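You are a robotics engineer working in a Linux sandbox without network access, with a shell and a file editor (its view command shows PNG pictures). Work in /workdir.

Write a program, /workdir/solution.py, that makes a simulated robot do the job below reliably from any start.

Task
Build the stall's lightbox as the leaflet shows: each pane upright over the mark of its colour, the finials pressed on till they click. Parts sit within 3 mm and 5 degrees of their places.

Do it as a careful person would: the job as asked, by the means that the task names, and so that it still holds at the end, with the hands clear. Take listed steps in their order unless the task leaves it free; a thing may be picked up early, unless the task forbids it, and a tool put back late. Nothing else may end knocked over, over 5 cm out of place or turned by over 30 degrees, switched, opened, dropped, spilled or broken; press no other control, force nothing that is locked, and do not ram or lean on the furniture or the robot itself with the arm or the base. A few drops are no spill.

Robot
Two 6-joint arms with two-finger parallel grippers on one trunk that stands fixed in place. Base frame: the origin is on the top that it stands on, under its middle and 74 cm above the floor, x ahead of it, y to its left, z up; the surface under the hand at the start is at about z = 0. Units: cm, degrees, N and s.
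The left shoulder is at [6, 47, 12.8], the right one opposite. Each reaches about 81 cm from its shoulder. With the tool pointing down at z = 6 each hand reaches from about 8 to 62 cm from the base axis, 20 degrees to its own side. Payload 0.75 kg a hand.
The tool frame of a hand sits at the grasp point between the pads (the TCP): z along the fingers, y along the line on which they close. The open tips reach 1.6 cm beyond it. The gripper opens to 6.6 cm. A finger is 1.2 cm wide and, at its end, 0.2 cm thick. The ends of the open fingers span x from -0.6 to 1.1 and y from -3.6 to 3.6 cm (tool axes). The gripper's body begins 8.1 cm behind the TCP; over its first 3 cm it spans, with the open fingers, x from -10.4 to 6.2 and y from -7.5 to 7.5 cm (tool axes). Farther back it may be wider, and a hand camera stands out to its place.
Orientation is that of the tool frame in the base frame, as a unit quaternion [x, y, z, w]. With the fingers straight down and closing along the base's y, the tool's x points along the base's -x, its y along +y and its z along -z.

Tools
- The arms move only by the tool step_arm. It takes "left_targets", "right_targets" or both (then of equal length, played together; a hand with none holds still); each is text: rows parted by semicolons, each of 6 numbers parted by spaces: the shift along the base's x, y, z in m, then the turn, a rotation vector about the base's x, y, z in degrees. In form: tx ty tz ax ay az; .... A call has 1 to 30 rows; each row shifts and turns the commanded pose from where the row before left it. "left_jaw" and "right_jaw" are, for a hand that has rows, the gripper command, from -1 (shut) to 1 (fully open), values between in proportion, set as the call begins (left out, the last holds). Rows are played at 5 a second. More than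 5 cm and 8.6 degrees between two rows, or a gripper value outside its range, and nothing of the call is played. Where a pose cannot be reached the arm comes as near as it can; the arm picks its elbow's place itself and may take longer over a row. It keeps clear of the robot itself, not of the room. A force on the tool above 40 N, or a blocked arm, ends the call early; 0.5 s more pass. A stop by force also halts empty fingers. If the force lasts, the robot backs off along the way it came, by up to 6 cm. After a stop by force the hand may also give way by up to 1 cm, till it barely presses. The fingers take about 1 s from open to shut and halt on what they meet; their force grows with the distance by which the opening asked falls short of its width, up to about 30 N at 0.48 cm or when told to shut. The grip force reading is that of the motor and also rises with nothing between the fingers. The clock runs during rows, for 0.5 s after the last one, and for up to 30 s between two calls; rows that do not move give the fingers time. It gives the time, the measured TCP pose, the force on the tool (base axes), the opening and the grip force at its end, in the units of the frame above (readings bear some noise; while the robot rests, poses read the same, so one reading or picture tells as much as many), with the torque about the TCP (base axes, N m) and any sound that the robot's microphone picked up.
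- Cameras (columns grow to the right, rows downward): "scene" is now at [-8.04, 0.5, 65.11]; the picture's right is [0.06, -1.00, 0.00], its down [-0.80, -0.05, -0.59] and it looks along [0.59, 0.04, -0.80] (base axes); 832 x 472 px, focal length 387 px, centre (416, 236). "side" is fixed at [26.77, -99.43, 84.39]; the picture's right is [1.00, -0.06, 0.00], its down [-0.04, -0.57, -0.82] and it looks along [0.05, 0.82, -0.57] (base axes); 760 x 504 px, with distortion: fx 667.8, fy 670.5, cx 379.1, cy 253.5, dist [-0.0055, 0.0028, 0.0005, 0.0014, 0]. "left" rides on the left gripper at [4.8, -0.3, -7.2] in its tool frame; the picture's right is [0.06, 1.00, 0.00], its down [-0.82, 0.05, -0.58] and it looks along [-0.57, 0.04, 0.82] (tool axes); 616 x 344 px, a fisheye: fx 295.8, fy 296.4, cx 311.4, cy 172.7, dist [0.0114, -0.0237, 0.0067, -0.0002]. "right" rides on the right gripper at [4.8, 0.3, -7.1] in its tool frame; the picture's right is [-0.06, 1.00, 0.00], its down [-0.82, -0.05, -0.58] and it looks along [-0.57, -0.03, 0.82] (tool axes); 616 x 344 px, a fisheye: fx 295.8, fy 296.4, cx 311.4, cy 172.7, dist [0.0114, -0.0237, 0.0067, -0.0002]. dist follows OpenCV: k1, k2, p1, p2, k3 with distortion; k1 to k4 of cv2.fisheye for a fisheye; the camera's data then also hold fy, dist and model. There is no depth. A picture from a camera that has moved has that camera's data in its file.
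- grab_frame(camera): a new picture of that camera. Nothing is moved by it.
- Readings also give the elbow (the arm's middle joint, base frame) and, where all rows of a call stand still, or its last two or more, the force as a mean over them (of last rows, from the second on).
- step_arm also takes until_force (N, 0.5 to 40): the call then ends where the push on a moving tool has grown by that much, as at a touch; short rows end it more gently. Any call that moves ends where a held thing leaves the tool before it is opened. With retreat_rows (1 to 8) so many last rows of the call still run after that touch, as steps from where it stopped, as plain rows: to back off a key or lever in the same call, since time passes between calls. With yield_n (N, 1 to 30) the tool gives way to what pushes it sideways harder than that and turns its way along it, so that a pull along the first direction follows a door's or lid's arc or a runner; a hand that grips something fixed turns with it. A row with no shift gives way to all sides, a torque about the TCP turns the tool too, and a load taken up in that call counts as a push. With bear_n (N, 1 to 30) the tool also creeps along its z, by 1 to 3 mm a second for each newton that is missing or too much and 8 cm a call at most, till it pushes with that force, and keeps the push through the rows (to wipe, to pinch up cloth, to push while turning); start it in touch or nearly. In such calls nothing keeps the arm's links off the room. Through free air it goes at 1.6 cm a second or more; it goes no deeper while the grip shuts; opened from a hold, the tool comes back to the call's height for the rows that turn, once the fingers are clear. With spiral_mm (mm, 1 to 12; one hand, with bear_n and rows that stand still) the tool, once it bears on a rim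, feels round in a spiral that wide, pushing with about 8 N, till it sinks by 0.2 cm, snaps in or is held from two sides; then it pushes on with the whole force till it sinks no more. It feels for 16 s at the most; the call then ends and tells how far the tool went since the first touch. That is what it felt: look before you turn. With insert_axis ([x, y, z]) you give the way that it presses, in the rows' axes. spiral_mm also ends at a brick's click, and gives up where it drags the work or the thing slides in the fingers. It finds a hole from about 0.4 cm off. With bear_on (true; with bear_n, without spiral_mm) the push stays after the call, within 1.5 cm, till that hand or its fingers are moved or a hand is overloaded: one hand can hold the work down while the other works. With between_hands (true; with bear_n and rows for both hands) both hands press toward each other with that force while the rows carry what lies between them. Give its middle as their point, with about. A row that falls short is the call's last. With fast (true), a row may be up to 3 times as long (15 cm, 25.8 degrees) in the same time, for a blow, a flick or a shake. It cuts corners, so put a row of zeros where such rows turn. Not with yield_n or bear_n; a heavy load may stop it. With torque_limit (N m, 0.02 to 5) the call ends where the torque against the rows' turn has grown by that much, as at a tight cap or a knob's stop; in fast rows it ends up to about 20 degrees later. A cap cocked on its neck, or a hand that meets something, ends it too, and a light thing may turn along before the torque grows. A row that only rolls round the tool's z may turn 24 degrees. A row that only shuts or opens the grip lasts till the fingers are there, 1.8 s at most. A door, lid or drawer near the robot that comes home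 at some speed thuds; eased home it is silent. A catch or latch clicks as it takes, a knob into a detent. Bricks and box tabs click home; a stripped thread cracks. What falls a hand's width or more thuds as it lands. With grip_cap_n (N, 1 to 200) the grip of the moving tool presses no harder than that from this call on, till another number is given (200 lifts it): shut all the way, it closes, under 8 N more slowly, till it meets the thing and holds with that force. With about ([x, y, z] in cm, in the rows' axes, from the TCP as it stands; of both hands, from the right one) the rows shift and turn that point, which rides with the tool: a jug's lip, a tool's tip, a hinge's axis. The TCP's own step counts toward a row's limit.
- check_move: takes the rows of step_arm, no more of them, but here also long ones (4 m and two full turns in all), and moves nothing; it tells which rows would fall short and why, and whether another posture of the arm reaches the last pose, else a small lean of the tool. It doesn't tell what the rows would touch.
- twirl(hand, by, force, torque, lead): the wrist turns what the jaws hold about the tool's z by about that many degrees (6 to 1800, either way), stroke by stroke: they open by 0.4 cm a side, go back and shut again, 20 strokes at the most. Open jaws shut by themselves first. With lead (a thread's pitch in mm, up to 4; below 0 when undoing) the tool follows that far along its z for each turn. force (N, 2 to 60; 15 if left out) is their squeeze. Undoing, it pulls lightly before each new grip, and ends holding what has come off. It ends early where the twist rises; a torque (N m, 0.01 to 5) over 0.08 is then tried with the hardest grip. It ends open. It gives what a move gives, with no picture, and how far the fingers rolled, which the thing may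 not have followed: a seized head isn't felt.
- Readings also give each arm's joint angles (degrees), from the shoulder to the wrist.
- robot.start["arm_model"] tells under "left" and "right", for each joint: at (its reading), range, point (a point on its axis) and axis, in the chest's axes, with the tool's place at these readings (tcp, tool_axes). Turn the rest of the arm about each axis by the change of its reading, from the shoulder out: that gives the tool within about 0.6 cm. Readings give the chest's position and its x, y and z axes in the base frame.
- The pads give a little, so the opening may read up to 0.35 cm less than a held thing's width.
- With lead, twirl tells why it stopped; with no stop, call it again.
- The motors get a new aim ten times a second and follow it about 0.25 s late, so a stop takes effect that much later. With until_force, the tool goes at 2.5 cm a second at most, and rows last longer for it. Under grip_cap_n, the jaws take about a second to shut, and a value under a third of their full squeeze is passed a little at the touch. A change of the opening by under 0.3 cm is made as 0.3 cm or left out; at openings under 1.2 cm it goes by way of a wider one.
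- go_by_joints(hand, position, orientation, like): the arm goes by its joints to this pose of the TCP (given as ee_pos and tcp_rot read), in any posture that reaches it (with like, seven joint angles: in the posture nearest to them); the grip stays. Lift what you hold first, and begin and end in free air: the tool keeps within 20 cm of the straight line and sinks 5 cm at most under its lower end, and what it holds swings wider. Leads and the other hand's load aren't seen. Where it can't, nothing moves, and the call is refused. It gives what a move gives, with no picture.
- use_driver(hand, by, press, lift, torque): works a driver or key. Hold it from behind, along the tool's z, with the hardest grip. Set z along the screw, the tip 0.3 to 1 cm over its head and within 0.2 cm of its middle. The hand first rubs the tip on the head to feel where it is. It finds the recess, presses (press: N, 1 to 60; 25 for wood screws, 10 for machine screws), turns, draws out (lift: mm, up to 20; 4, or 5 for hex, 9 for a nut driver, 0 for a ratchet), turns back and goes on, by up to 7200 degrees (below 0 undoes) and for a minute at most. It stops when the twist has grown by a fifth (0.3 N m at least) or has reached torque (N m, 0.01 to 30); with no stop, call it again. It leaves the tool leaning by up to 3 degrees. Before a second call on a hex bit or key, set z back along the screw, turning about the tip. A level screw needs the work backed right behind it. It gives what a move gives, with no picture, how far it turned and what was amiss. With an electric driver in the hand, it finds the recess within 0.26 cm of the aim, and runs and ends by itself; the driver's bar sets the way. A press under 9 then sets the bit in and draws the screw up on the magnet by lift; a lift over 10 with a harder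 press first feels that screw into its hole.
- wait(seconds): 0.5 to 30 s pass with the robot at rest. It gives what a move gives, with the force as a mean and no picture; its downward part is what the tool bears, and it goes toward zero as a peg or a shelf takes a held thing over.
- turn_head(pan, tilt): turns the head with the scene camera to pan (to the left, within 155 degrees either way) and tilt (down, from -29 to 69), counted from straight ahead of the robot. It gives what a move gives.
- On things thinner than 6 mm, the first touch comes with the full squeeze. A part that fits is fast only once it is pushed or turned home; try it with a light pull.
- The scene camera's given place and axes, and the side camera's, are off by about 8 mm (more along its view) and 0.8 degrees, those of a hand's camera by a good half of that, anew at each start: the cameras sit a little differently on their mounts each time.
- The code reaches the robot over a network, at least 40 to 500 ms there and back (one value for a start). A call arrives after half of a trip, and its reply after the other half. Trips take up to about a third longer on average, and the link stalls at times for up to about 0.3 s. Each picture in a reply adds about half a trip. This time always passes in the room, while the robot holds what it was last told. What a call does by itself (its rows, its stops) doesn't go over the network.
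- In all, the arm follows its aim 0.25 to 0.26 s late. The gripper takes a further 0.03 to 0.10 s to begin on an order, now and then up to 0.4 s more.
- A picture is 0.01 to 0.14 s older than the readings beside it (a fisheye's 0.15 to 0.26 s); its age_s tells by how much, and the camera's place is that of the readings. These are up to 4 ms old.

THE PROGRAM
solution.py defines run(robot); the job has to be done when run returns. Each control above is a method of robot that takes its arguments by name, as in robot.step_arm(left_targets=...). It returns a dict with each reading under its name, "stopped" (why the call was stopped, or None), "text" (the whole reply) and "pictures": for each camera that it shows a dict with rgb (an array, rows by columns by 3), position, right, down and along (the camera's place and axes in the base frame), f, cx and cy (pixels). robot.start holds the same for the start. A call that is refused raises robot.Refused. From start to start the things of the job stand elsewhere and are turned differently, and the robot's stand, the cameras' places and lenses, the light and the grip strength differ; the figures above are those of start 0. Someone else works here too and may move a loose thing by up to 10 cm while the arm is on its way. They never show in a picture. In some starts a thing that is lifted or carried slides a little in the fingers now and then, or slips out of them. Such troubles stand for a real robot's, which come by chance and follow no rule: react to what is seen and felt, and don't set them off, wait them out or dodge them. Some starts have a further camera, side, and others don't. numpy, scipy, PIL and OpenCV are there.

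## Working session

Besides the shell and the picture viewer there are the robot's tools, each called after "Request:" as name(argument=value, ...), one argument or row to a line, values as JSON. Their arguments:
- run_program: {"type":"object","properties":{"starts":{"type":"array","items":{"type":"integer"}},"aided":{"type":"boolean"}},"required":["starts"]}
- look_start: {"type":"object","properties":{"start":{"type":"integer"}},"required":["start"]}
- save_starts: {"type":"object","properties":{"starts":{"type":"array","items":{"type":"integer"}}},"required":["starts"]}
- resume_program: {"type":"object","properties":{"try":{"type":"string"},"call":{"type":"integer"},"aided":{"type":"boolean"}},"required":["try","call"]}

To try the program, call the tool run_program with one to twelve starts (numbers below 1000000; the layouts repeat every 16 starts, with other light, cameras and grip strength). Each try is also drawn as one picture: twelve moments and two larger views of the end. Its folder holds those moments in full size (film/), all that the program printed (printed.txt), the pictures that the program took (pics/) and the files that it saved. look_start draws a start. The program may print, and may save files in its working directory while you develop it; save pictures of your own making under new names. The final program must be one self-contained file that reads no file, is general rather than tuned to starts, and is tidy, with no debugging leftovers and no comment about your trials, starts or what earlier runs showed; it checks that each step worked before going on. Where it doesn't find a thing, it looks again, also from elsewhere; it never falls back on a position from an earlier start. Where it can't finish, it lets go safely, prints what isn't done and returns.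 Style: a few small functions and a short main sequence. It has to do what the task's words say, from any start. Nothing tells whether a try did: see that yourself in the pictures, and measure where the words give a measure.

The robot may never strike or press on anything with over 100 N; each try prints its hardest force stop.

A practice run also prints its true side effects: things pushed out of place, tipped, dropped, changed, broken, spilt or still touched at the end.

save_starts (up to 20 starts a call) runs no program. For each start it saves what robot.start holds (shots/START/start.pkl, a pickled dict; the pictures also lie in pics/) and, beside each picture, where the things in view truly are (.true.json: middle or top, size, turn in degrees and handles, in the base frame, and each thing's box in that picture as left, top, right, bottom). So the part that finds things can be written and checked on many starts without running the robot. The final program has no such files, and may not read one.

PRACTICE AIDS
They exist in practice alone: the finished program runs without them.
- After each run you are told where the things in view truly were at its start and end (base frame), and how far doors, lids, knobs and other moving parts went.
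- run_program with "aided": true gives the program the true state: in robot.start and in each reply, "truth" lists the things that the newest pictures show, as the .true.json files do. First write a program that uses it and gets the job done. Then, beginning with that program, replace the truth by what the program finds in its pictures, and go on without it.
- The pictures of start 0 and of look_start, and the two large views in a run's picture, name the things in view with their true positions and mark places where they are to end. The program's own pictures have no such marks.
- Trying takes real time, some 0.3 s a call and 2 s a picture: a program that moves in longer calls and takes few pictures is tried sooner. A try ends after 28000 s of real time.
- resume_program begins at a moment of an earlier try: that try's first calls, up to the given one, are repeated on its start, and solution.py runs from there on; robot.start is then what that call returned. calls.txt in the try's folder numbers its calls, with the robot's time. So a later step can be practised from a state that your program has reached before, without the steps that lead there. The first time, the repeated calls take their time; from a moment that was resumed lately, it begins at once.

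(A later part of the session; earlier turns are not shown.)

```bash
cd /workdir; ls -la . src dev runs; cat src/a_geom.py src/b_arm.py
```

```text
.:
total 13900
drwxr-xr-x  9 agent agent    4096 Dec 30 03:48 .
drwxr-xr-x 22 root  root     4096 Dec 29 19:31 ..
drwxr-xr-x  2 agent agent    4096 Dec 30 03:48 __pycache__
drwxr-xr-x  2 agent agent    4096 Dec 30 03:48 dev
-rw-r--r--  1 agent agent 4963104 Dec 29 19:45 m0.png
-rw-r--r--  1 agent agent 5009503 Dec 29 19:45 m1.png
drwxr-xr-x  2 agent agent    4096 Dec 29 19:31 pics
drwxr-xr-x  7 agent agent    4096 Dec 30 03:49 runs
drwxr-xr-x 18 agent agent    4096 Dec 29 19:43 shots
-rw-r--r--  1 agent agent   43632 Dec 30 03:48 solution.py
drwxr-xr-x  2 agent agent    4096 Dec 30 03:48 src
drwxr-xr-x  3 agent agent    4096 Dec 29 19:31 start0
-rw-r--r--  1 agent agent     667 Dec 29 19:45 tab.py
-rw-r--r--  1 agent agent 2069764 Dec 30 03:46 v.png
-rw-r--r--  1 agent agent 2095681 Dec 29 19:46 v2.png

dev:
total 168
drwxr-xr-x 2 agent agent  4096 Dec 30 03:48 .
drwxr-xr-x 9 agent agent  4096 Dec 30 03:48 ..
-rw-r--r-- 1 agent agent  1811 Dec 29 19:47 base0.py
-rw-r--r-- 1 agent agent  2691 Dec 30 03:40 base1.py
-rw-r--r-- 1 agent agent 68180 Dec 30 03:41 cal.pkl
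-rw-r--r-- 1 agent agent  1699 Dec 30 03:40 cam0.py
-rw-r--r-- 1 agent agent  2952 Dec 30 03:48 dbg.py
-rw-r--r-- 1 agent agent   814 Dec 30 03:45 draw.py
-rw-r--r-- 1 agent agent  1168 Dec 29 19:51 e2.py
-rw-r--r-- 1 agent agent  2882 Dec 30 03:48 e3.py
-rw-r--r-- 1 agent agent   374 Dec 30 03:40 guard.py
-rw-r--r-- 1 agent agent  1616 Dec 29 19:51 kin.py
-rw-r--r-- 1 agent agent   872 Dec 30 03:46 lib.py
-rwxr-xr-x 1 agent agent   160 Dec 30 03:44 mk.sh
-rw-r--r-- 1 agent agent  1155 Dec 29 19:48 mont.py
-rw-r--r-- 1 agent agent  3890 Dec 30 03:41 pl0.py
-rw-r--r-- 1 agent agent   942 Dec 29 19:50 t1.py
-rw-r--r-- 1 agent agent   720 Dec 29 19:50 t2.py
-rw-r--r-- 1 agent agent   795 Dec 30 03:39 t3.py
-rw-r--r-- 1 agent agent   440 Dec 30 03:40 t4.py
-rw-r--r-- 1 agent agent   909 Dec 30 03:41 t5.py
-rw-r--r-- 1 agent agent  2074 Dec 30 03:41 t6.py
-rw-r--r-- 1 agent agent  2107 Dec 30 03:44 t7.py
-rw-r--r-- 1 agent agent   828 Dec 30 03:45 t8.py
-rw-r--r-- 1 agent agent  1535 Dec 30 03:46 t9.py
-rw-r--r-- 1 agent agent  1748 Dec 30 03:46 t9b.py

runs:
total 28
drwxr-xr-x 7 agent agent 4096 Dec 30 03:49 .
drwxr-xr-x 9 agent agent 4096 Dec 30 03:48 ..
drwxr-xr-x 3 agent agent 4096 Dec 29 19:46 002_start13
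drwxr-xr-x 4 agent agent 4096 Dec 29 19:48 003_start0
drwxr-xr-x 4 agent agent 4096 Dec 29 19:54 004_start0
drwxr-xr-x 4 agent agent 4096 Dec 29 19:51 004_start5
drwxr-xr-x 4 agent agent 4096 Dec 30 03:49 005_start0

src:
total 52
drwxr-xr-x 2 agent agent  4096 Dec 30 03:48 .
drwxr-xr-x 9 agent agent  4096 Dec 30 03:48 ..
-rw-r--r-- 1 agent agent  2560 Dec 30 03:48 a_geom.py
-rw-r--r-- 1 agent agent  7843 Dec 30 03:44 b_arm.py
-rw-r--r-- 1 agent agent  3324 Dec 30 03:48 c_parts.py
-rw-r--r-- 1 agent agent 14119 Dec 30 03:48 d_vision.py
-rw-r--r-- 1 agent agent  5452 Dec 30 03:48 e_bench.py
-rw-r--r-- 1 agent agent  3686 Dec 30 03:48 f_survey.py
"""Builds the stall lightbox: candle, posts, panes, roof, finials.

Units are cm and degrees. Poses are 4x4 matrices in the plinth's frame: its origin is on the
table under the plinth's middle, its axes run along the plinth's sides. The plinth also serves
as the target on which both arms and their cameras are calibrated.
"""
import copy
import itertools

import cv2
import numpy as np
from scipy.ndimage import gaussian_filter1d
from scipy.optimize import least_squares
from scipy.spatial.distance import cdist
from scipy.spatial.transform import Rotation

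X, Y, Z = np.eye(3)
inv, norm = np.linalg.inv, np.linalg.norm


class Trouble(Exception):
    """A step did not work out."""


# ---------------------------------------------------------------- geometry

def shift(x=0.0, y=0.0, z=0.0):
    T = np.eye(4)
    T[:3, 3] = x, y, z
    return T


def turn(axis, degrees):
    """Turn about axis 0, 1 or 2; an array of angles gives an array of poses."""
    a = np.radians(degrees)
    T = np.zeros(np.shape(a) + (4, 4)) + np.eye(4)
    i, j = (axis + 1) % 3, (axis + 2) % 3
    T[..., i, i] = T[..., j, j] = np.cos(a)
    T[..., j, i], T[..., i, j] = np.sin(a), -np.sin(a)
    return T


def nudge(v):
    """Pose from a shift and a rotation vector in degrees."""
    T = shift(*v[:3])
    T[:3, :3] = cv2.Rodrigues(np.radians(np.array(v[3:6], float)))[0]
    return T


def unnudge(T):
    return np.r_[T[:3, 3], Rotation.from_matrix(T[:3, :3]).as_rotvec(degrees=True)]


def gap_between(A, B):
    """Shift and turn, in the outer axes, that take pose A to pose B."""
    return np.r_[B[:3, 3] - A[:3, 3], unnudge(B @ inv(A))[3:]]


def moved(T, v):
    """Pose T shifted, and turned about its own origin, in the outer axes."""
    return shift(*T[:3, 3]) @ nudge(v) @ shift(*-T[:3, 3]) @ T


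def apply(T, points):
    return np.asarray(points, float) @ T[:3, :3].T + T[:3, 3]


def unit(v):
    return v / (norm(v, axis=-1, keepdims=True) + 1e-12)


def angle(a, b):
    return np.degrees(np.arccos(np.clip(unit(a) @ unit(b), -1, 1)))


def heading(v):
    return np.degrees(np.arctan2(v[1], v[0]))


def box_distance(points, boxes):
    """Distances of points (..., 3) from boxes, each a pose and three half sizes: (..., boxes)."""
    T = np.array([b[0] for b in boxes])
    local = (points @ np.hstack(T[:, :3, :3])).reshape(points.shape[:-1] + (-1, 3))
    out = np.abs(local - np.einsum('bi,bij->bj', T[:, :3, 3], T[:, :3, :3])) - [b[1] for b in boxes]
    return norm(np.maximum(out, 0), axis=-1) + np.minimum(out.max(-1), 0)


DOWN = turn(1, 180)


# ---------------------------------------------------------------- the arms

SIDES = {'left': 1, 'right': -1}
SHOULDER = (6.0, 47.0, 12.8)
CRANK, UPPER_ARM, FOREARM, HAND = 5.955, 30.0, 30.0, 20.0
JOINT_RANGE = np.array([[-100, 120], [-70, 66], [22, 165], [-165, 165], [16, 121], [-168, 168]])
OPEN = 6.6
# Spheres (x, y, z, radius) in the tool frame: rail, motor and wrist, camera, bracket.
HAND_BALLS = np.array([[x, y, -9.9, 1.9] for x in (-1.3, 1.3) for y in (-5.7, -3, 0, 3, 5.7)]
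                      + [[0, 0, z, 3.8] for z in (-13, -16.5, -20)]
                      + [[5.2, 0, -8.2, 1.7], [3.6, 0, -10.5, 1.5], [-4.5, 0, -12.5, 2.4]]
                      + [[-7.9, y, z, 2.6] for y in (-0.8, 0.8) for z in (-10.7, -12.6)])
# The same for one finger, with y counted from its pad.
FINGER_BALLS = np.array([[0, 0.15, 1.1, 0.5], [0, 0.3, 0.3, 0.6], [0.3, 0.5, -0.8, 0.7], [-0.3, 0.5, -0.8, 0.7],
                         [0.6, 0.8, -2.2, 0.9], [-0.6, 0.8, -2.2, 0.9], [1.1, 1.2, -4, 1.2],
                         [-1.1, 1.2, -4, 1.2], [1.3, 1.6, -6.4, 1.7], [-1.3, 1.6, -6.4, 1.7]])
# How far joint zeros, the camera's mount and the arm's foot may be off.
CALIBRATION_SPREAD = np.r_[1.2, 1, 1, 2.5, 1.5, 1.5, [0.5] * 3, [0.5] * 3, 0.8, 0.8, 0.2, 0.3, 0.3, 1]


def links(side, q):
    """Poses of the shoulder, the elbow and the tool in the base frame, for one or many postures."""
    q = np.moveaxis(np.asarray(q, float), -1, 0)
    shoulder = shift(SHOULDER[0], side * SHOULDER[1], SHOULDER[2]) @ turn(2, -side * q[0]) @ turn(1, q[1])
    elbow = shoulder @ shift(CRANK, 0, UPPER_ARM) @ turn(1, q[2])
    wrist = elbow @ shift(z=FOREARM) @ turn(2, -side * q[3]) @ turn(1, q[4]) @ turn(2, -side * q[5])
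    return shoulder, elbow, wrist @ shift(z=HAND)


def joints(side, T):
    """The elbow-up posture for a tool pose in the base frame; NaN where it is out of reach."""
    w = T[:3, 3] - HAND * T[:3, 2] - np.multiply(SHOULDER, (1, side, 1))
    upper, kink = np.hypot(CRANK, UPPER_ARM), np.arctan2(CRANK, UPPER_ARM)
    cos = (w @ w - upper ** 2 - FOREARM ** 2) / (2 * upper * FOREARM)
    if not abs(cos) <= 1:
        return np.full(6, np.nan)
    bend = np.arccos(cos)
    lean = np.arctan2(np.hypot(w[0], w[1]), w[2]) - np.arctan2(FOREARM * np.sin(bend), upper + FOREARM * cos)
    W = (turn(2, heading(w)) @ turn(1, np.degrees(lean + bend))).T @ T
    return np.degrees([-side * np.arctan2(w[1], w[0]), lean - kink, bend + kink,
                       -side * np.arctan2(W[1, 2], W[0, 2]), np.arccos(np.clip(W[2, 2], -1, 1)),
                       -side * np.arctan2(W[2, 1], -W[2, 0])])


def slack(q):
    """Degrees left to the nearest joint limit; negative where the posture is not allowed."""
    left = np.minimum(q - JOINT_RANGE[:, 0], JOINT_RANGE[:, 1] - q).min()
    return left if np.isfinite(left) else -99.0


def read_pose(reply, name):
    T = shift(*reply[name + '_ee_pos'])
    T[:3, :3] = Rotation.from_quat(reply[name + '_tcp_rot']).as_matrix()
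    return T


def camera_pose(picture):
    T = shift(*picture['position'])
    T[:3, :3] = Rotation.from_matrix(np.column_stack([picture[k] for k in ('right', 'down', 'along')])).as_matrix()
    return T


class Arm:
    """One arm: its calibrated kinematics, its commanded and measured joints, and what it holds."""

    def __init__(self, robot, name):
        self.robot, self.name, self.side = robot, name, SIDES[name]
        self.read(robot.start)
        self.aim = self.q.copy()
        self.base = np.eye(4)
        self.nominal_mount = inv(read_pose(robot.start, name)) @ camera_pose(robot.start['pictures'][name])
        self.error = np.zeros(18)
        self.sightings, self.finger_sightings = [], []
        self.held, self.grip = None, None

    def read(self, reply):
        told = np.array(reply[self.name + '_joint angles'])[[0, 1, 3, 4, 5, 6]]
        fine = joints(self.side, read_pose(reply, self.name))
        self.q = fine if np.abs(fine - told).max() < 1 else told
        self.gap = reply[self.name + '_finger_gap']
        self.force = np.array(reply[self.name + '_force'])
        self.text = reply['text']

    def foot(self, error=None):
        return nudge((self.error if error is None else error)[12:]) @ self.base

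    def mount(self, error=None):
        return self.nominal_mount @ nudge((self.error if error is None else error)[6:12])

    def tool(self, q=None, error=None):
        q, error = self.q if q is None else q, self.error if error is None else error
        return self.foot(error) @ links(self.side, q + error[:6])[2]

    def posture(self, T):
        return joints(self.side, inv(self.foot()) @ T) - self.error[:6]

    def load_pose(self):
        return self.tool() @ self.grip

    def balls(self, q, gap=None, load=None):
        """Centres (postures, n, 3) and radii (n) of spheres that cover the arm and a load."""
        finger = FINGER_BALLS + [0, (self.gap if gap is None else gap) / 2, 0, 0]
        hand = np.vstack([finger, finger * [1, -1, 1, 1], HAND_BALLS] + ([] if load is None else [load]))
        sets = (np.array([[1.5, 0, z, 4.5] for z in (10, 17, 24, 30)]),
                np.array([[0, 0, z, 3.8] for z in (0, 5, 10, 15, 20, 25)]), hand)
        poses = links(self.side, np.atleast_2d(q) + self.error[:6])
        centres = [np.einsum('kij,nj->kni', (self.foot() @ T)[:, :3], np.c_[b[:, :3], np.ones(len(b))])
                   for T, b in zip(poses, sets)]
        return np.concatenate(centres, 1), np.vstack(sets)[:, 3]

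    def play(self, postures, opening=None, **options):
        """Send postures as rows, one after the other."""
        if not np.isfinite(postures).all():
            raise Trouble('a pose is out of reach')
        poses = links(self.side, np.vstack([self.aim, postures]))[2]
        rows = [' '.join('%.7f' % v for v in gap_between(a, b) / [100, 100, 100, 1, 1, 1])
                for a, b in zip(poses, poses[1:])]
        if opening is not None:
            options[self.name + '_jaw'] = float(np.clip(2 * opening / OPEN - 1, -1, 1))
        for i in range(0, len(rows), 30):
            reply = self.robot.step_arm(**{self.name + '_targets': '; '.join(rows[i:i + 30])}, **options)
            self.read(reply)
            if reply['stopped'] or 'out of reach' in reply['text']:
                self.aim = self.q.copy()
                raise Trouble('the %s arm was stopped: %s' % (self.name, reply['stopped']))
        self.aim = np.array(postures[-1], float)

    def follow(self, corners, speed=1.0, **options):
        """Move through postures along straight lines in joint space, easing in and out."""
        corners = np.vstack([self.aim, corners])
        dense = np.vstack([np.linspace(a, b, 40, endpoint=False) for a, b in zip(corners, corners[1:])] + [corners[-1]])
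        T = links(self.side, dense)[2]
        turned = np.degrees(norm(np.diff(T[:, :3, :3], axis=0), axis=(1, 2))) / np.sqrt(2)
        cost = np.max([norm(np.diff(T[:, :3, 3], axis=0), axis=1) / 3.5, turned / 6.4,
                       np.abs(np.diff(dense, axis=0)).max(1) / 9], axis=0)
        way = np.r_[0, np.cumsum(cost + 1e-9)] / speed
        steps = np.r_[0.5, np.ones(max(0, int(np.ceil(way[-1] - 1)))), 0.5]
        marks = np.cumsum(steps) / steps.sum() * way[-1]
        self.play(np.column_stack([np.interp(marks, way, column) for column in dense.T]), **options)

    def line(self, T, step=1.5, lead=0.0):
        """Postures along the straight line from the aim to T; lead is added to each."""
        start = self.tool(self.aim - lead)
        v = gap_between(start, T)
        n = max(1, int(np.ceil(max(norm(v[:3]) / step, norm(v[3:]) / 5))))
        return np.array([self.posture(moved(start, v * i / n)) + lead for i in range(1, n + 1)])

    def jaws(self, opening, rows=5, **options):
        self.play([self.aim] * rows, opening, **options)
```

```bash
cd /workdir; cat src/c_parts.py src/d_vision.py
```

```text
# ---------------------------------------------------------------- the kit

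BOARD_TOP, PLINTH_TOP = 0.8, 3.9
BOARD_HALF, PLINTH_HALF, PITCH = (16.0, 40.0), 7.4, 5.45
TENON, POST_BODY, PIN = 1.5, 12.6, 2.0
PANE_SIZE = (0.4, 10.0, 12.5)
EAVES = PLINTH_TOP + POST_BODY


def block(x, y, z0, z1, at=(0, 0)):
    """A box with half sizes x and y that reaches from z0 to z1."""
    return shift(at[0], at[1], (z0 + z1) / 2), np.array([x, y, (z1 - z0) / 2])


# A part's origin is the middle of its foot, with z up when it is in place.
BLOCKS = {
    'candle': [block(1.8, 1.8, 0, 4.6), block(0.5, 0.5, 4.6, 6.7)],
    'post': [block(0.9, 0.9, TENON, TENON + POST_BODY), block(0.6, 0.6, 0, TENON),
             block(0.3, 0.3, TENON + POST_BODY, TENON + POST_BODY + PIN)],
    'pane': [block(PANE_SIZE[0] / 2, PANE_SIZE[1] / 2, 0, PANE_SIZE[2])],
    'roof': [block(7.5, 7.5, 0, 0.6), block(3.8, 3.8, 0.6, 2.0), block(2.2, 2.2, 2.0, 3.2), block(1, 1, 3.2, 5.4)],
    'finial': [block(0.8, 0.8, 0, 2.6)],
}


def cuboid(box):
    return apply(box[0], np.array(list(itertools.product((-1, 1), repeat=3))) * box[1])


def lathe(*profile):
    """Vertices of a round solid from pairs of radius and height."""
    return np.vstack([(turn(2, np.arange(20) * 18.0) @ [r, 0, z, 1])[:, :3] for r, z in profile])


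# The convex solids whose outlines are looked for, with their paint.
SOLIDS = {
    'candle': [(lathe((1.9, 0), (1.9, 4.6)), 'wax'), (lathe((0.25, 4.9), (0.5, 5.5), (0.1, 6.7)), 'brass')],
    'post': [(cuboid(BLOCKS['post'][0]), 'wood'), (cuboid(BLOCKS['post'][1]), 'wood'),
             (lathe((0.3, 14.1), (0.3, 15.8), (0.2, 16.1)), 'brass')],
    'pane': [(cuboid(BLOCKS['pane'][0]), None)],
    'roof': [(cuboid(BLOCKS['roof'][0]), 'red'), (lathe((1, 3.2), (1, 5.2), (0.8, 5.4)), 'brass')],
    'finial': [(lathe((0.85, 0), (0.85, 1.7), (0.6, 2.2), (0.15, 2.6)), 'brass')],
}


class Part:
    def __init__(self, kind, pose, colour=None):
        self.kind, self.pose, self.colour, self.placed = kind, pose, colour, False
        self.spread = np.r_[0.5, 0.5, 0.1, 1, 1, 3]

    def edges(self, view):
        boxes = self.boxes()
        return [(*silhouette(view, self.pose, vertices), paint or self.colour, boxes[:k] + boxes[k + 1:])
                for k, (vertices, paint) in enumerate(SOLIDS[self.kind])]

    def __str__(self):
        return '%s %s' % (self.colour, self.kind) if self.kind == 'pane' else self.kind

    def boxes(self):
        return [(self.pose @ T, half) for T, half in BLOCKS[self.kind]]

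    def balls(self, grip):
        """Spheres that cover the part, in the frame of a tool that holds it with that grip."""
        rows = []
        for T, half in BLOCKS[self.kind]:
            r = np.clip(half.min(), 0.7, 1.8)
            axes = [np.linspace(-1, 1, int(np.ceil(h / r / 1.2))) * (h - r) if h > 1.2 * r else [0] for h in half]
            rows += [np.r_[apply(grip @ T, p), r] for p in itertools.product(*axes)]
        return np.array(rows)


FURNITURE = [block(100, 150, -10, 0), block(*BOARD_HALF, 0, BOARD_TOP), block(7.8, 7.8, 0, PLINTH_TOP),
             (shift(17, 0, 0) @ turn(1, 32) @ shift(3, 0, 20), np.array([3, 26, 20])),
             block(5, 150, 0, 120, (43, 0)), block(13, 11, 0, 9, (-2, -54))]
MAST = shift(0, 0, 0) @ turn(1, -9) @ shift(z=35), np.array([4, 4, 35])


# ---------------------------------------------------------------- seeing

# Hue and its tolerance, the range of saturation and that of brightness relative to white.
PAINTS = {
    'red': (0, 14, 0.5, 9, 0.1, 9), 'brass': (39, 14, 0.5, 9, 0.12, 9), 'wax': (0, 999, -9, 0.3, 0.45, 9),
    'wood': (0, 999, -9, 9, -9, 0.52), 'black': (0, 999, -9, 9, -9, 0.3), 'pink': (328, 22, 0.16, 0.6, 0.3, 9),
    'yellow': (54, 10, 0.27, 0.75, 0.3, 9), 'orange': (33, 11, 0.5, 9, 0.3, 9), 'green': (98, 28, 0.3, 9, 0.2, 9),
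}
MOST_CHROMA = {'wood': 0.2, 'black': 0.12}


def likeness(rgb, paint):
    """How well white-balanced colours match a paint, from 0 to 1."""
    h, s, v = np.moveaxis(cv2.cvtColor(np.float32(rgb).reshape(1, -1, 3), cv2.COLOR_RGB2HSV).reshape(rgb.shape), -1, 0)
    hue, tolerance, s0, s1, v0, v1 = PAINTS[paint]
    score = np.min([(tolerance - np.abs((h - hue + 180) % 360 - 180)) / 6, (s - s0) / 0.12, (s1 - s) / 0.12,
                    (v - v0) / 0.1, (v1 - v) / 0.1, (MOST_CHROMA.get(paint, 9) - s * v) / 0.08], axis=0)
    return np.clip(score + 0.5, 0, 1)


class View:
    """A white-balanced picture with the pose of its camera."""

    def __init__(self, picture, pose, spread, arm=None):
        rgb = np.float32(picture['rgb'])
        few = rgb[::4, ::4].reshape(-1, 3)
        self.rgb = rgb / np.median(few[few.min(1) >= np.percentile(few.min(1), 84)], axis=0)
        self.pose, self.spread, self.arm = pose, np.array(spread, float), arm
        self.focal = np.array([picture['f'], picture.get('fy', picture['f'])])
        self.centre = np.array([picture['cx'], picture['cy']])
        self.bend = np.r_[picture['dist'][3::-1], 1] if picture.get('model') == 'fisheye' else None
        self.balls, self.fingers = np.zeros((0, 4)), np.zeros(rgb.shape[:2], np.uint8)

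    def cover_fingers(self, mount, gap):
        """Marks where the camera's own fingers are in the picture."""
        corners = np.vstack([FINGERTIP, FINGER_REST]) + [0, gap / 2, 0]
        rim = np.linspace(corners, np.roll(corners, -1, axis=0), 5, axis=1).reshape(-1, 3)
        self.fingers = np.zeros_like(self.fingers)
        for mirror in (1, -1):
            polygon = [np.int32(self.pixels(apply(self.pose @ inv(mount), rim * [1, mirror, 1])))]
            cv2.polylines(cv2.fillPoly(self.fingers, polygon, 1), polygon, True, 1, 7)

    @property
    def eye(self):
        return self.pose[:3, 3]

    def pixels(self, points):
        v = (points - self.eye) @ self.pose[:3, :3]
        if self.bend is None:
            return v[..., :2] / np.maximum(v[..., 2:], 1e-3) * self.focal + self.centre
        t = np.arctan2(norm(v[..., :2], axis=-1), v[..., 2])
        return unit(v[..., :2]) * (t * np.polyval(self.bend, np.minimum(t * t, 2)))[..., None] * self.focal + self.centre

    def rays(self, pixels):
        w = (np.asarray(pixels, float) - self.centre) / self.focal
        r = norm(w, axis=-1, keepdims=True)
        t = np.arctan(r) if self.bend is None else r
        for _ in range(0 if self.bend is None else 5):
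            t = r / np.polyval(self.bend, t * t)
        return np.concatenate([unit(w) * np.sin(t), np.cos(t)], -1) @ self.pose[:3, :3].T

    def on_level(self, pixels, z):
        rays = self.rays(pixels)
        return self.eye + rays * (z - self.eye[2]) / np.minimum(rays[..., 2:], -1e-3)

    def colours(self, pixels):
        flat = np.float32(pixels).reshape(-1, 2)
        flat = np.pad(flat, ((0, -len(flat) % 1000 + 1000), (0, 0))).reshape(-1, 1000, 2)
        found = cv2.remap(self.rgb, flat, None, cv2.INTER_LINEAR, borderMode=cv2.BORDER_REPLICATE)
        return found.reshape(-1, 3)[:pixels.size // 2].reshape(pixels.shape[:-1] + (3,))

    def frames(self, pixels, margin=6):
        inside = (pixels > margin) & (pixels < np.array(self.rgb.shape[1::-1]) - margin)
        return inside.all(-1) & ((self.bend is None) | (norm(pixels - self.centre, axis=-1) < 300))

    def shows(self, points, boxes=()):
        """Which points are in the picture and not behind an arm or a box."""
        rays, ranges = unit(points - self.eye), norm(points - self.eye, axis=1)
        to_ball = self.balls[:, :3] - self.eye
        along = rays @ to_ball.T
        hidden = ((along > 0) & (along < ranges[:, None] + 1)
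                  & ((to_ball ** 2).sum(1) - along ** 2 < self.balls[:, 3] ** 2)).any(1)
        for T, half in boxes:
            eye, slope = apply(inv(T), self.eye), 1 / (rays @ T[:3, :3] + 1e-9)
            near, far = (-half + 0.04 - eye) * slope, (half - 0.04 - eye) * slope
            enter, leave = np.minimum(near, far).max(1), np.maximum(near, far).min(1)
            hidden |= (enter < leave) & (enter > 0) & (enter < ranges - 0.1)
        pixels = self.pixels(points)
        column, row = np.clip(pixels, 0, np.array(self.fingers.shape[::-1]) - 1).astype(int).T
        return self.frames(pixels) & ~hidden & (self.fingers[row, column] == 0)


def along_edges(view, pose, starts, ends, spacing=4.0):
    """Points about `spacing` pixels apart on edges, and the edges' directions there."""
    lengths = norm(view.pixels(apply(pose, ends)) - view.pixels(apply(pose, starts)), axis=1)
    reach = np.r_[0, np.cumsum(np.minimum(lengths, 400))]
    marks = np.arange(spacing / 2, reach[-1], spacing)
    i = np.searchsorted(reach, marks) - 1
    share = (marks - reach[i]) / (reach[i + 1] - reach[i])
    keep = (lengths[i] < 12) | (np.minimum(share, 1 - share) * lengths[i] > 2)
    return (starts[i] + share[:, None] * (ends - starts)[i])[keep], unit(ends - starts)[i][keep]


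def silhouette(view, pose, vertices):
    """Edges round a convex solid as the camera sees it, with the solid on their right in the picture."""
    v = apply(inv(view.pose) @ pose, vertices)
    ahead = unit(unit(v).mean(0))
    right = unit(np.cross(Y, ahead))
    flat = np.c_[v @ right, v @ np.cross(ahead, right)] / (v @ ahead)[:, None]
    hull = cv2.convexHull(np.float32(flat * 1000), returnPoints=False)[:, 0]
    return vertices[hull], vertices[np.roll(hull, -1)]


def normals_in(view, points, directions):
    """Pixels of edge points, and the normals there that point away from the edge's right."""
    pixels = view.pixels(points)
    tangents = unit(view.pixels(points + 0.02 * directions) - pixels)
    return pixels, tangents[:, ::-1] * [1, -1]


def outline(view, thing, others=()):
    """The thing's visible edges: (points in its own frame, directions, paint on their right) each."""
    found = []
    for starts, ends, paint, boxes in thing.edges(view):
        points, directions = along_edges(view, thing.pose, starts, ends)
        if len(points):
            seen = view.shows(apply(thing.pose, points), boxes + [b for o in others if o is not thing for b in o.boxes()])
            if seen.any():
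                found.append((points[seen], directions[seen], paint))
    return found


def trace(view, thing, others, reach):
    """Finds the thing's edges within `reach` pixels: points, pixels found, normals, and how many were sought."""
    found, sought = [(np.zeros((0, 3)), np.zeros((0, 2)), np.zeros((0, 2)))], 0
    steps = np.arange(-reach - 3, reach + 3.01, 0.5)
    for points, directions, paint in outline(view, thing, others):
        pixels, normals = normals_in(view, apply(thing.pose, points), directions @ thing.pose[:3, :3].T)
        line = pixels[:, None] + steps[:, None] * normals[:, None]
        profile = np.mean([view.colours(line + d * normals[:, None, ::-1] * [1, -1]) for d in (-1.3, 0, 1.3)], axis=0)
        slope = norm(gaussian_filter1d(profile, 1.6, axis=1, order=1), axis=2) * 2
        match = likeness(profile, paint)
        before, at, after = slope[:, 4:-6], slope[:, 5:-5], slope[:, 6:-4]
        score = (at >= before) * (at > after) * (match[:, :-10] - match[:, 10:]) * np.minimum(at / 0.06, 1)
        rows, best = np.arange(len(points)), (score * (1 - 0.4 * (steps[5:-5] / reach) ** 2)).argmax(1)
        a, b, c = before[rows, best], at[rows, best], after[rows, best]
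        offset = steps[5 + best] + 0.25 * (a - c) / np.minimum(a - 2 * b + c, -1e-9)
        good = score[rows, best] > 0.3
        found.append((points[good], (pixels + offset[:, None] * normals)[good], normals[good]))
        sought += len(points)
    return [np.vstack(column) for column in zip(*found)] + [sought]


def adjust(views, things, others=(), reaches=(6, 3, 2)):
    """Moves cameras and things, within their spreads, till the things' edges fit the pictures.

    Each gets `doubt`, the covariance of its pose; each thing also `fit`, the share of its edge
    points that lie on an edge in the pictures, and `support`, their number.
    """
    items = list(views) + list(things)
    begin = [item.pose for item in items]
    prior = [inv(np.diag(i.spread ** 2) if np.ndim(i.spread) == 1 else i.spread) for i in items]
    slots = {id(item): slice(6 * k, 6 * k + 6) for k, item in enumerate(items)}
    for reach in reaches:
        traced = [(v, t, *trace(v, t, list(things) + list(others), reach)) for v in views for t in things]
        for _ in range(3):
            H, g = np.zeros((6 * len(items),) * 2), np.zeros(6 * len(items))
            for item, start, weight in zip(items, begin, prior):
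                s = slots[id(item)]
                H[s, s], g[s] = weight, weight @ gap_between(item.pose, start)
            hits = {id(t): np.zeros(2) for t in things}
            for view, thing, points, targets, normals, sought in traced:
                P = apply(thing.pose, points)
                at = view.pixels(P + np.vstack([np.zeros(3), np.eye(3) * 0.01])[:, None])
                miss = ((targets - at[0]) * normals).sum(1)
                slope = ((at[1:] - at[0]) * normals).sum(2).T / 0.01
                J = np.zeros((len(P), len(g)))
                for item, sign in ((thing, 1), (view, -1)):
                    J[:, slots[id(item)]] = sign * np.c_[slope, np.radians(np.cross(P - item.pose[:3, 3], slope))]
                weight = 1.5 / (1 + (miss / (0.3 * reach)) ** 2)
                H += J.T @ (J * weight[:, None])
                g += J.T @ (miss * weight)
                hits[id(thing)] += (np.abs(miss) < 1.3).sum(), sought
            step = np.linalg.solve(H, g)
            for item in items:
                item.pose = moved(item.pose, step[slots[id(item)]])
    covariance = inv(H)
    for item in items:
        item.doubt = covariance[slots[id(item)], slots[id(item)]]
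    for thing in things:
        thing.support, thing.fit = hits[id(thing)][0], hits[id(thing)][0] / max(1, hits[id(thing)][1])


def contrast(view, thing, others, offsets, depth=3.0):
    """For each shift of the thing, how much more its paint shows inside its edges than outside."""
    total, count = np.zeros(len(offsets)), 1e-9
    for points, directions, paint in outline(view, thing, others):
        P = apply(thing.pose, points[::2])
        normals = normals_in(view, P, directions[::2] @ thing.pose[:3, :3].T)[1]
        pixels = view.pixels(P + offsets[:, None])
        inside, outside = (likeness(view.colours(pixels + d * normals), paint) for d in (-depth, depth))
        total, count = total + (inside - outside).sum(1), count + len(P)
    return total / count


def grid(step, *extents):
    """Shifts a step apart, up to these extents along x, y and z."""
    return np.array(list(itertools.product(*[np.arange(-int(e / step), int(e / step) + 1) * step for e in extents])))


def square(half_x, half_y, z, T=np.eye(4), inward=True):
    """Edges of a level rectangle; seen from above, its inside (or else its outside) is on their right."""
    corners = apply(T, [[half_x, half_y, z], [half_x, -half_y, z], [-half_x, -half_y, z], [-half_x, half_y, z]])
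    corners = corners if inward else corners[::-1]
    return corners, np.roll(corners, -1, axis=0)


class Plinth:
    """The plinth as a target: the edges of its colour marks, its sockets and its far sides."""
    pose, spread = np.eye(4), np.full(6, 1e-4)

    def boxes(self):
        return [block(PLINTH_HALF, PLINTH_HALF, 0, PLINTH_TOP)]

    def edges(self, view):
        quarters = turn(2, np.arange(4) * 90.0)
        pieces = [square(0.57, 3.6, PLINTH_TOP, Q @ shift(6.59), False) for Q in quarters]
        pieces += [square(0.62, 0.62, PLINTH_TOP, Q @ shift(PITCH, PITCH), False) for Q in quarters]
        starts, ends = square(PLINTH_HALF, PLINTH_HALF, PLINTH_TOP)
        far = (starts + ends)[:, :2] @ apply(inv(self.pose), view.eye)[:2] < 2 * PLINTH_HALF * 5
        pieces.append((starts[far], ends[far]))
        return [(*map(np.vstack, zip(*pieces)), 'red', [])]


# The outline of a fingertip as its own camera sees it, in the tool frame, with y counted from the pad.
FINGERTIP = np.array([[1.32, 0.81, -0.31], [0.89, 0.0, 1.71], [-0.1, -0.04, 1.63], [-0.86, 0.12, -1.01]])
FINGER_REST = np.array([[-2.6, 0.3, -7], [-1, 7, -7.5], [3.6, 7, -5], [2.8, 3.4, -2.4], [1.9, 1.8, -2.3]])


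class Fingertips:
    spread = np.r_[[0.8] * 3, [0.5] * 3]

    def __init__(self, pose, gap):
        self.pose, self.gap = pose, gap

    def boxes(self):
        return []

    def edges(self, view):
        line = FINGERTIP + [0, self.gap / 2, 0]
        other = line[::-1] * [1, -1, 1]
        return [(np.vstack([line[1:], other[1:]]), np.vstack([line[:-1], other[:-1]]), 'black', [])]


def pose_miss(predicted, seen, doubt):
    return np.linalg.solve(np.linalg.cholesky(doubt), gap_between(predicted, seen))


def calibrate(arm):
    """Fits the arm's joint zeros, camera mount and foot to all that its camera has seen."""
    play = np.diag(np.r_[[0.1] * 3, [0.25] * 3] ** 2)

    def misses(error):
        mount = arm.mount(error)
        cameras = arm.tool(np.array([q for q, _, _ in arm.sightings]), error) @ mount
        return np.concatenate([error / CALIBRATION_SPREAD]
                              + [pose_miss(T, seen, doubt + play) for T, (_, seen, doubt) in zip(cameras, arm.sightings)]
                              + [pose_miss(inv(mount), seen, doubt + play / 25) for seen, doubt in arm.finger_sightings])

    arm.error = least_squares(misses, arm.error, loss='soft_l1', f_scale=2, max_nfev=4).x
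```

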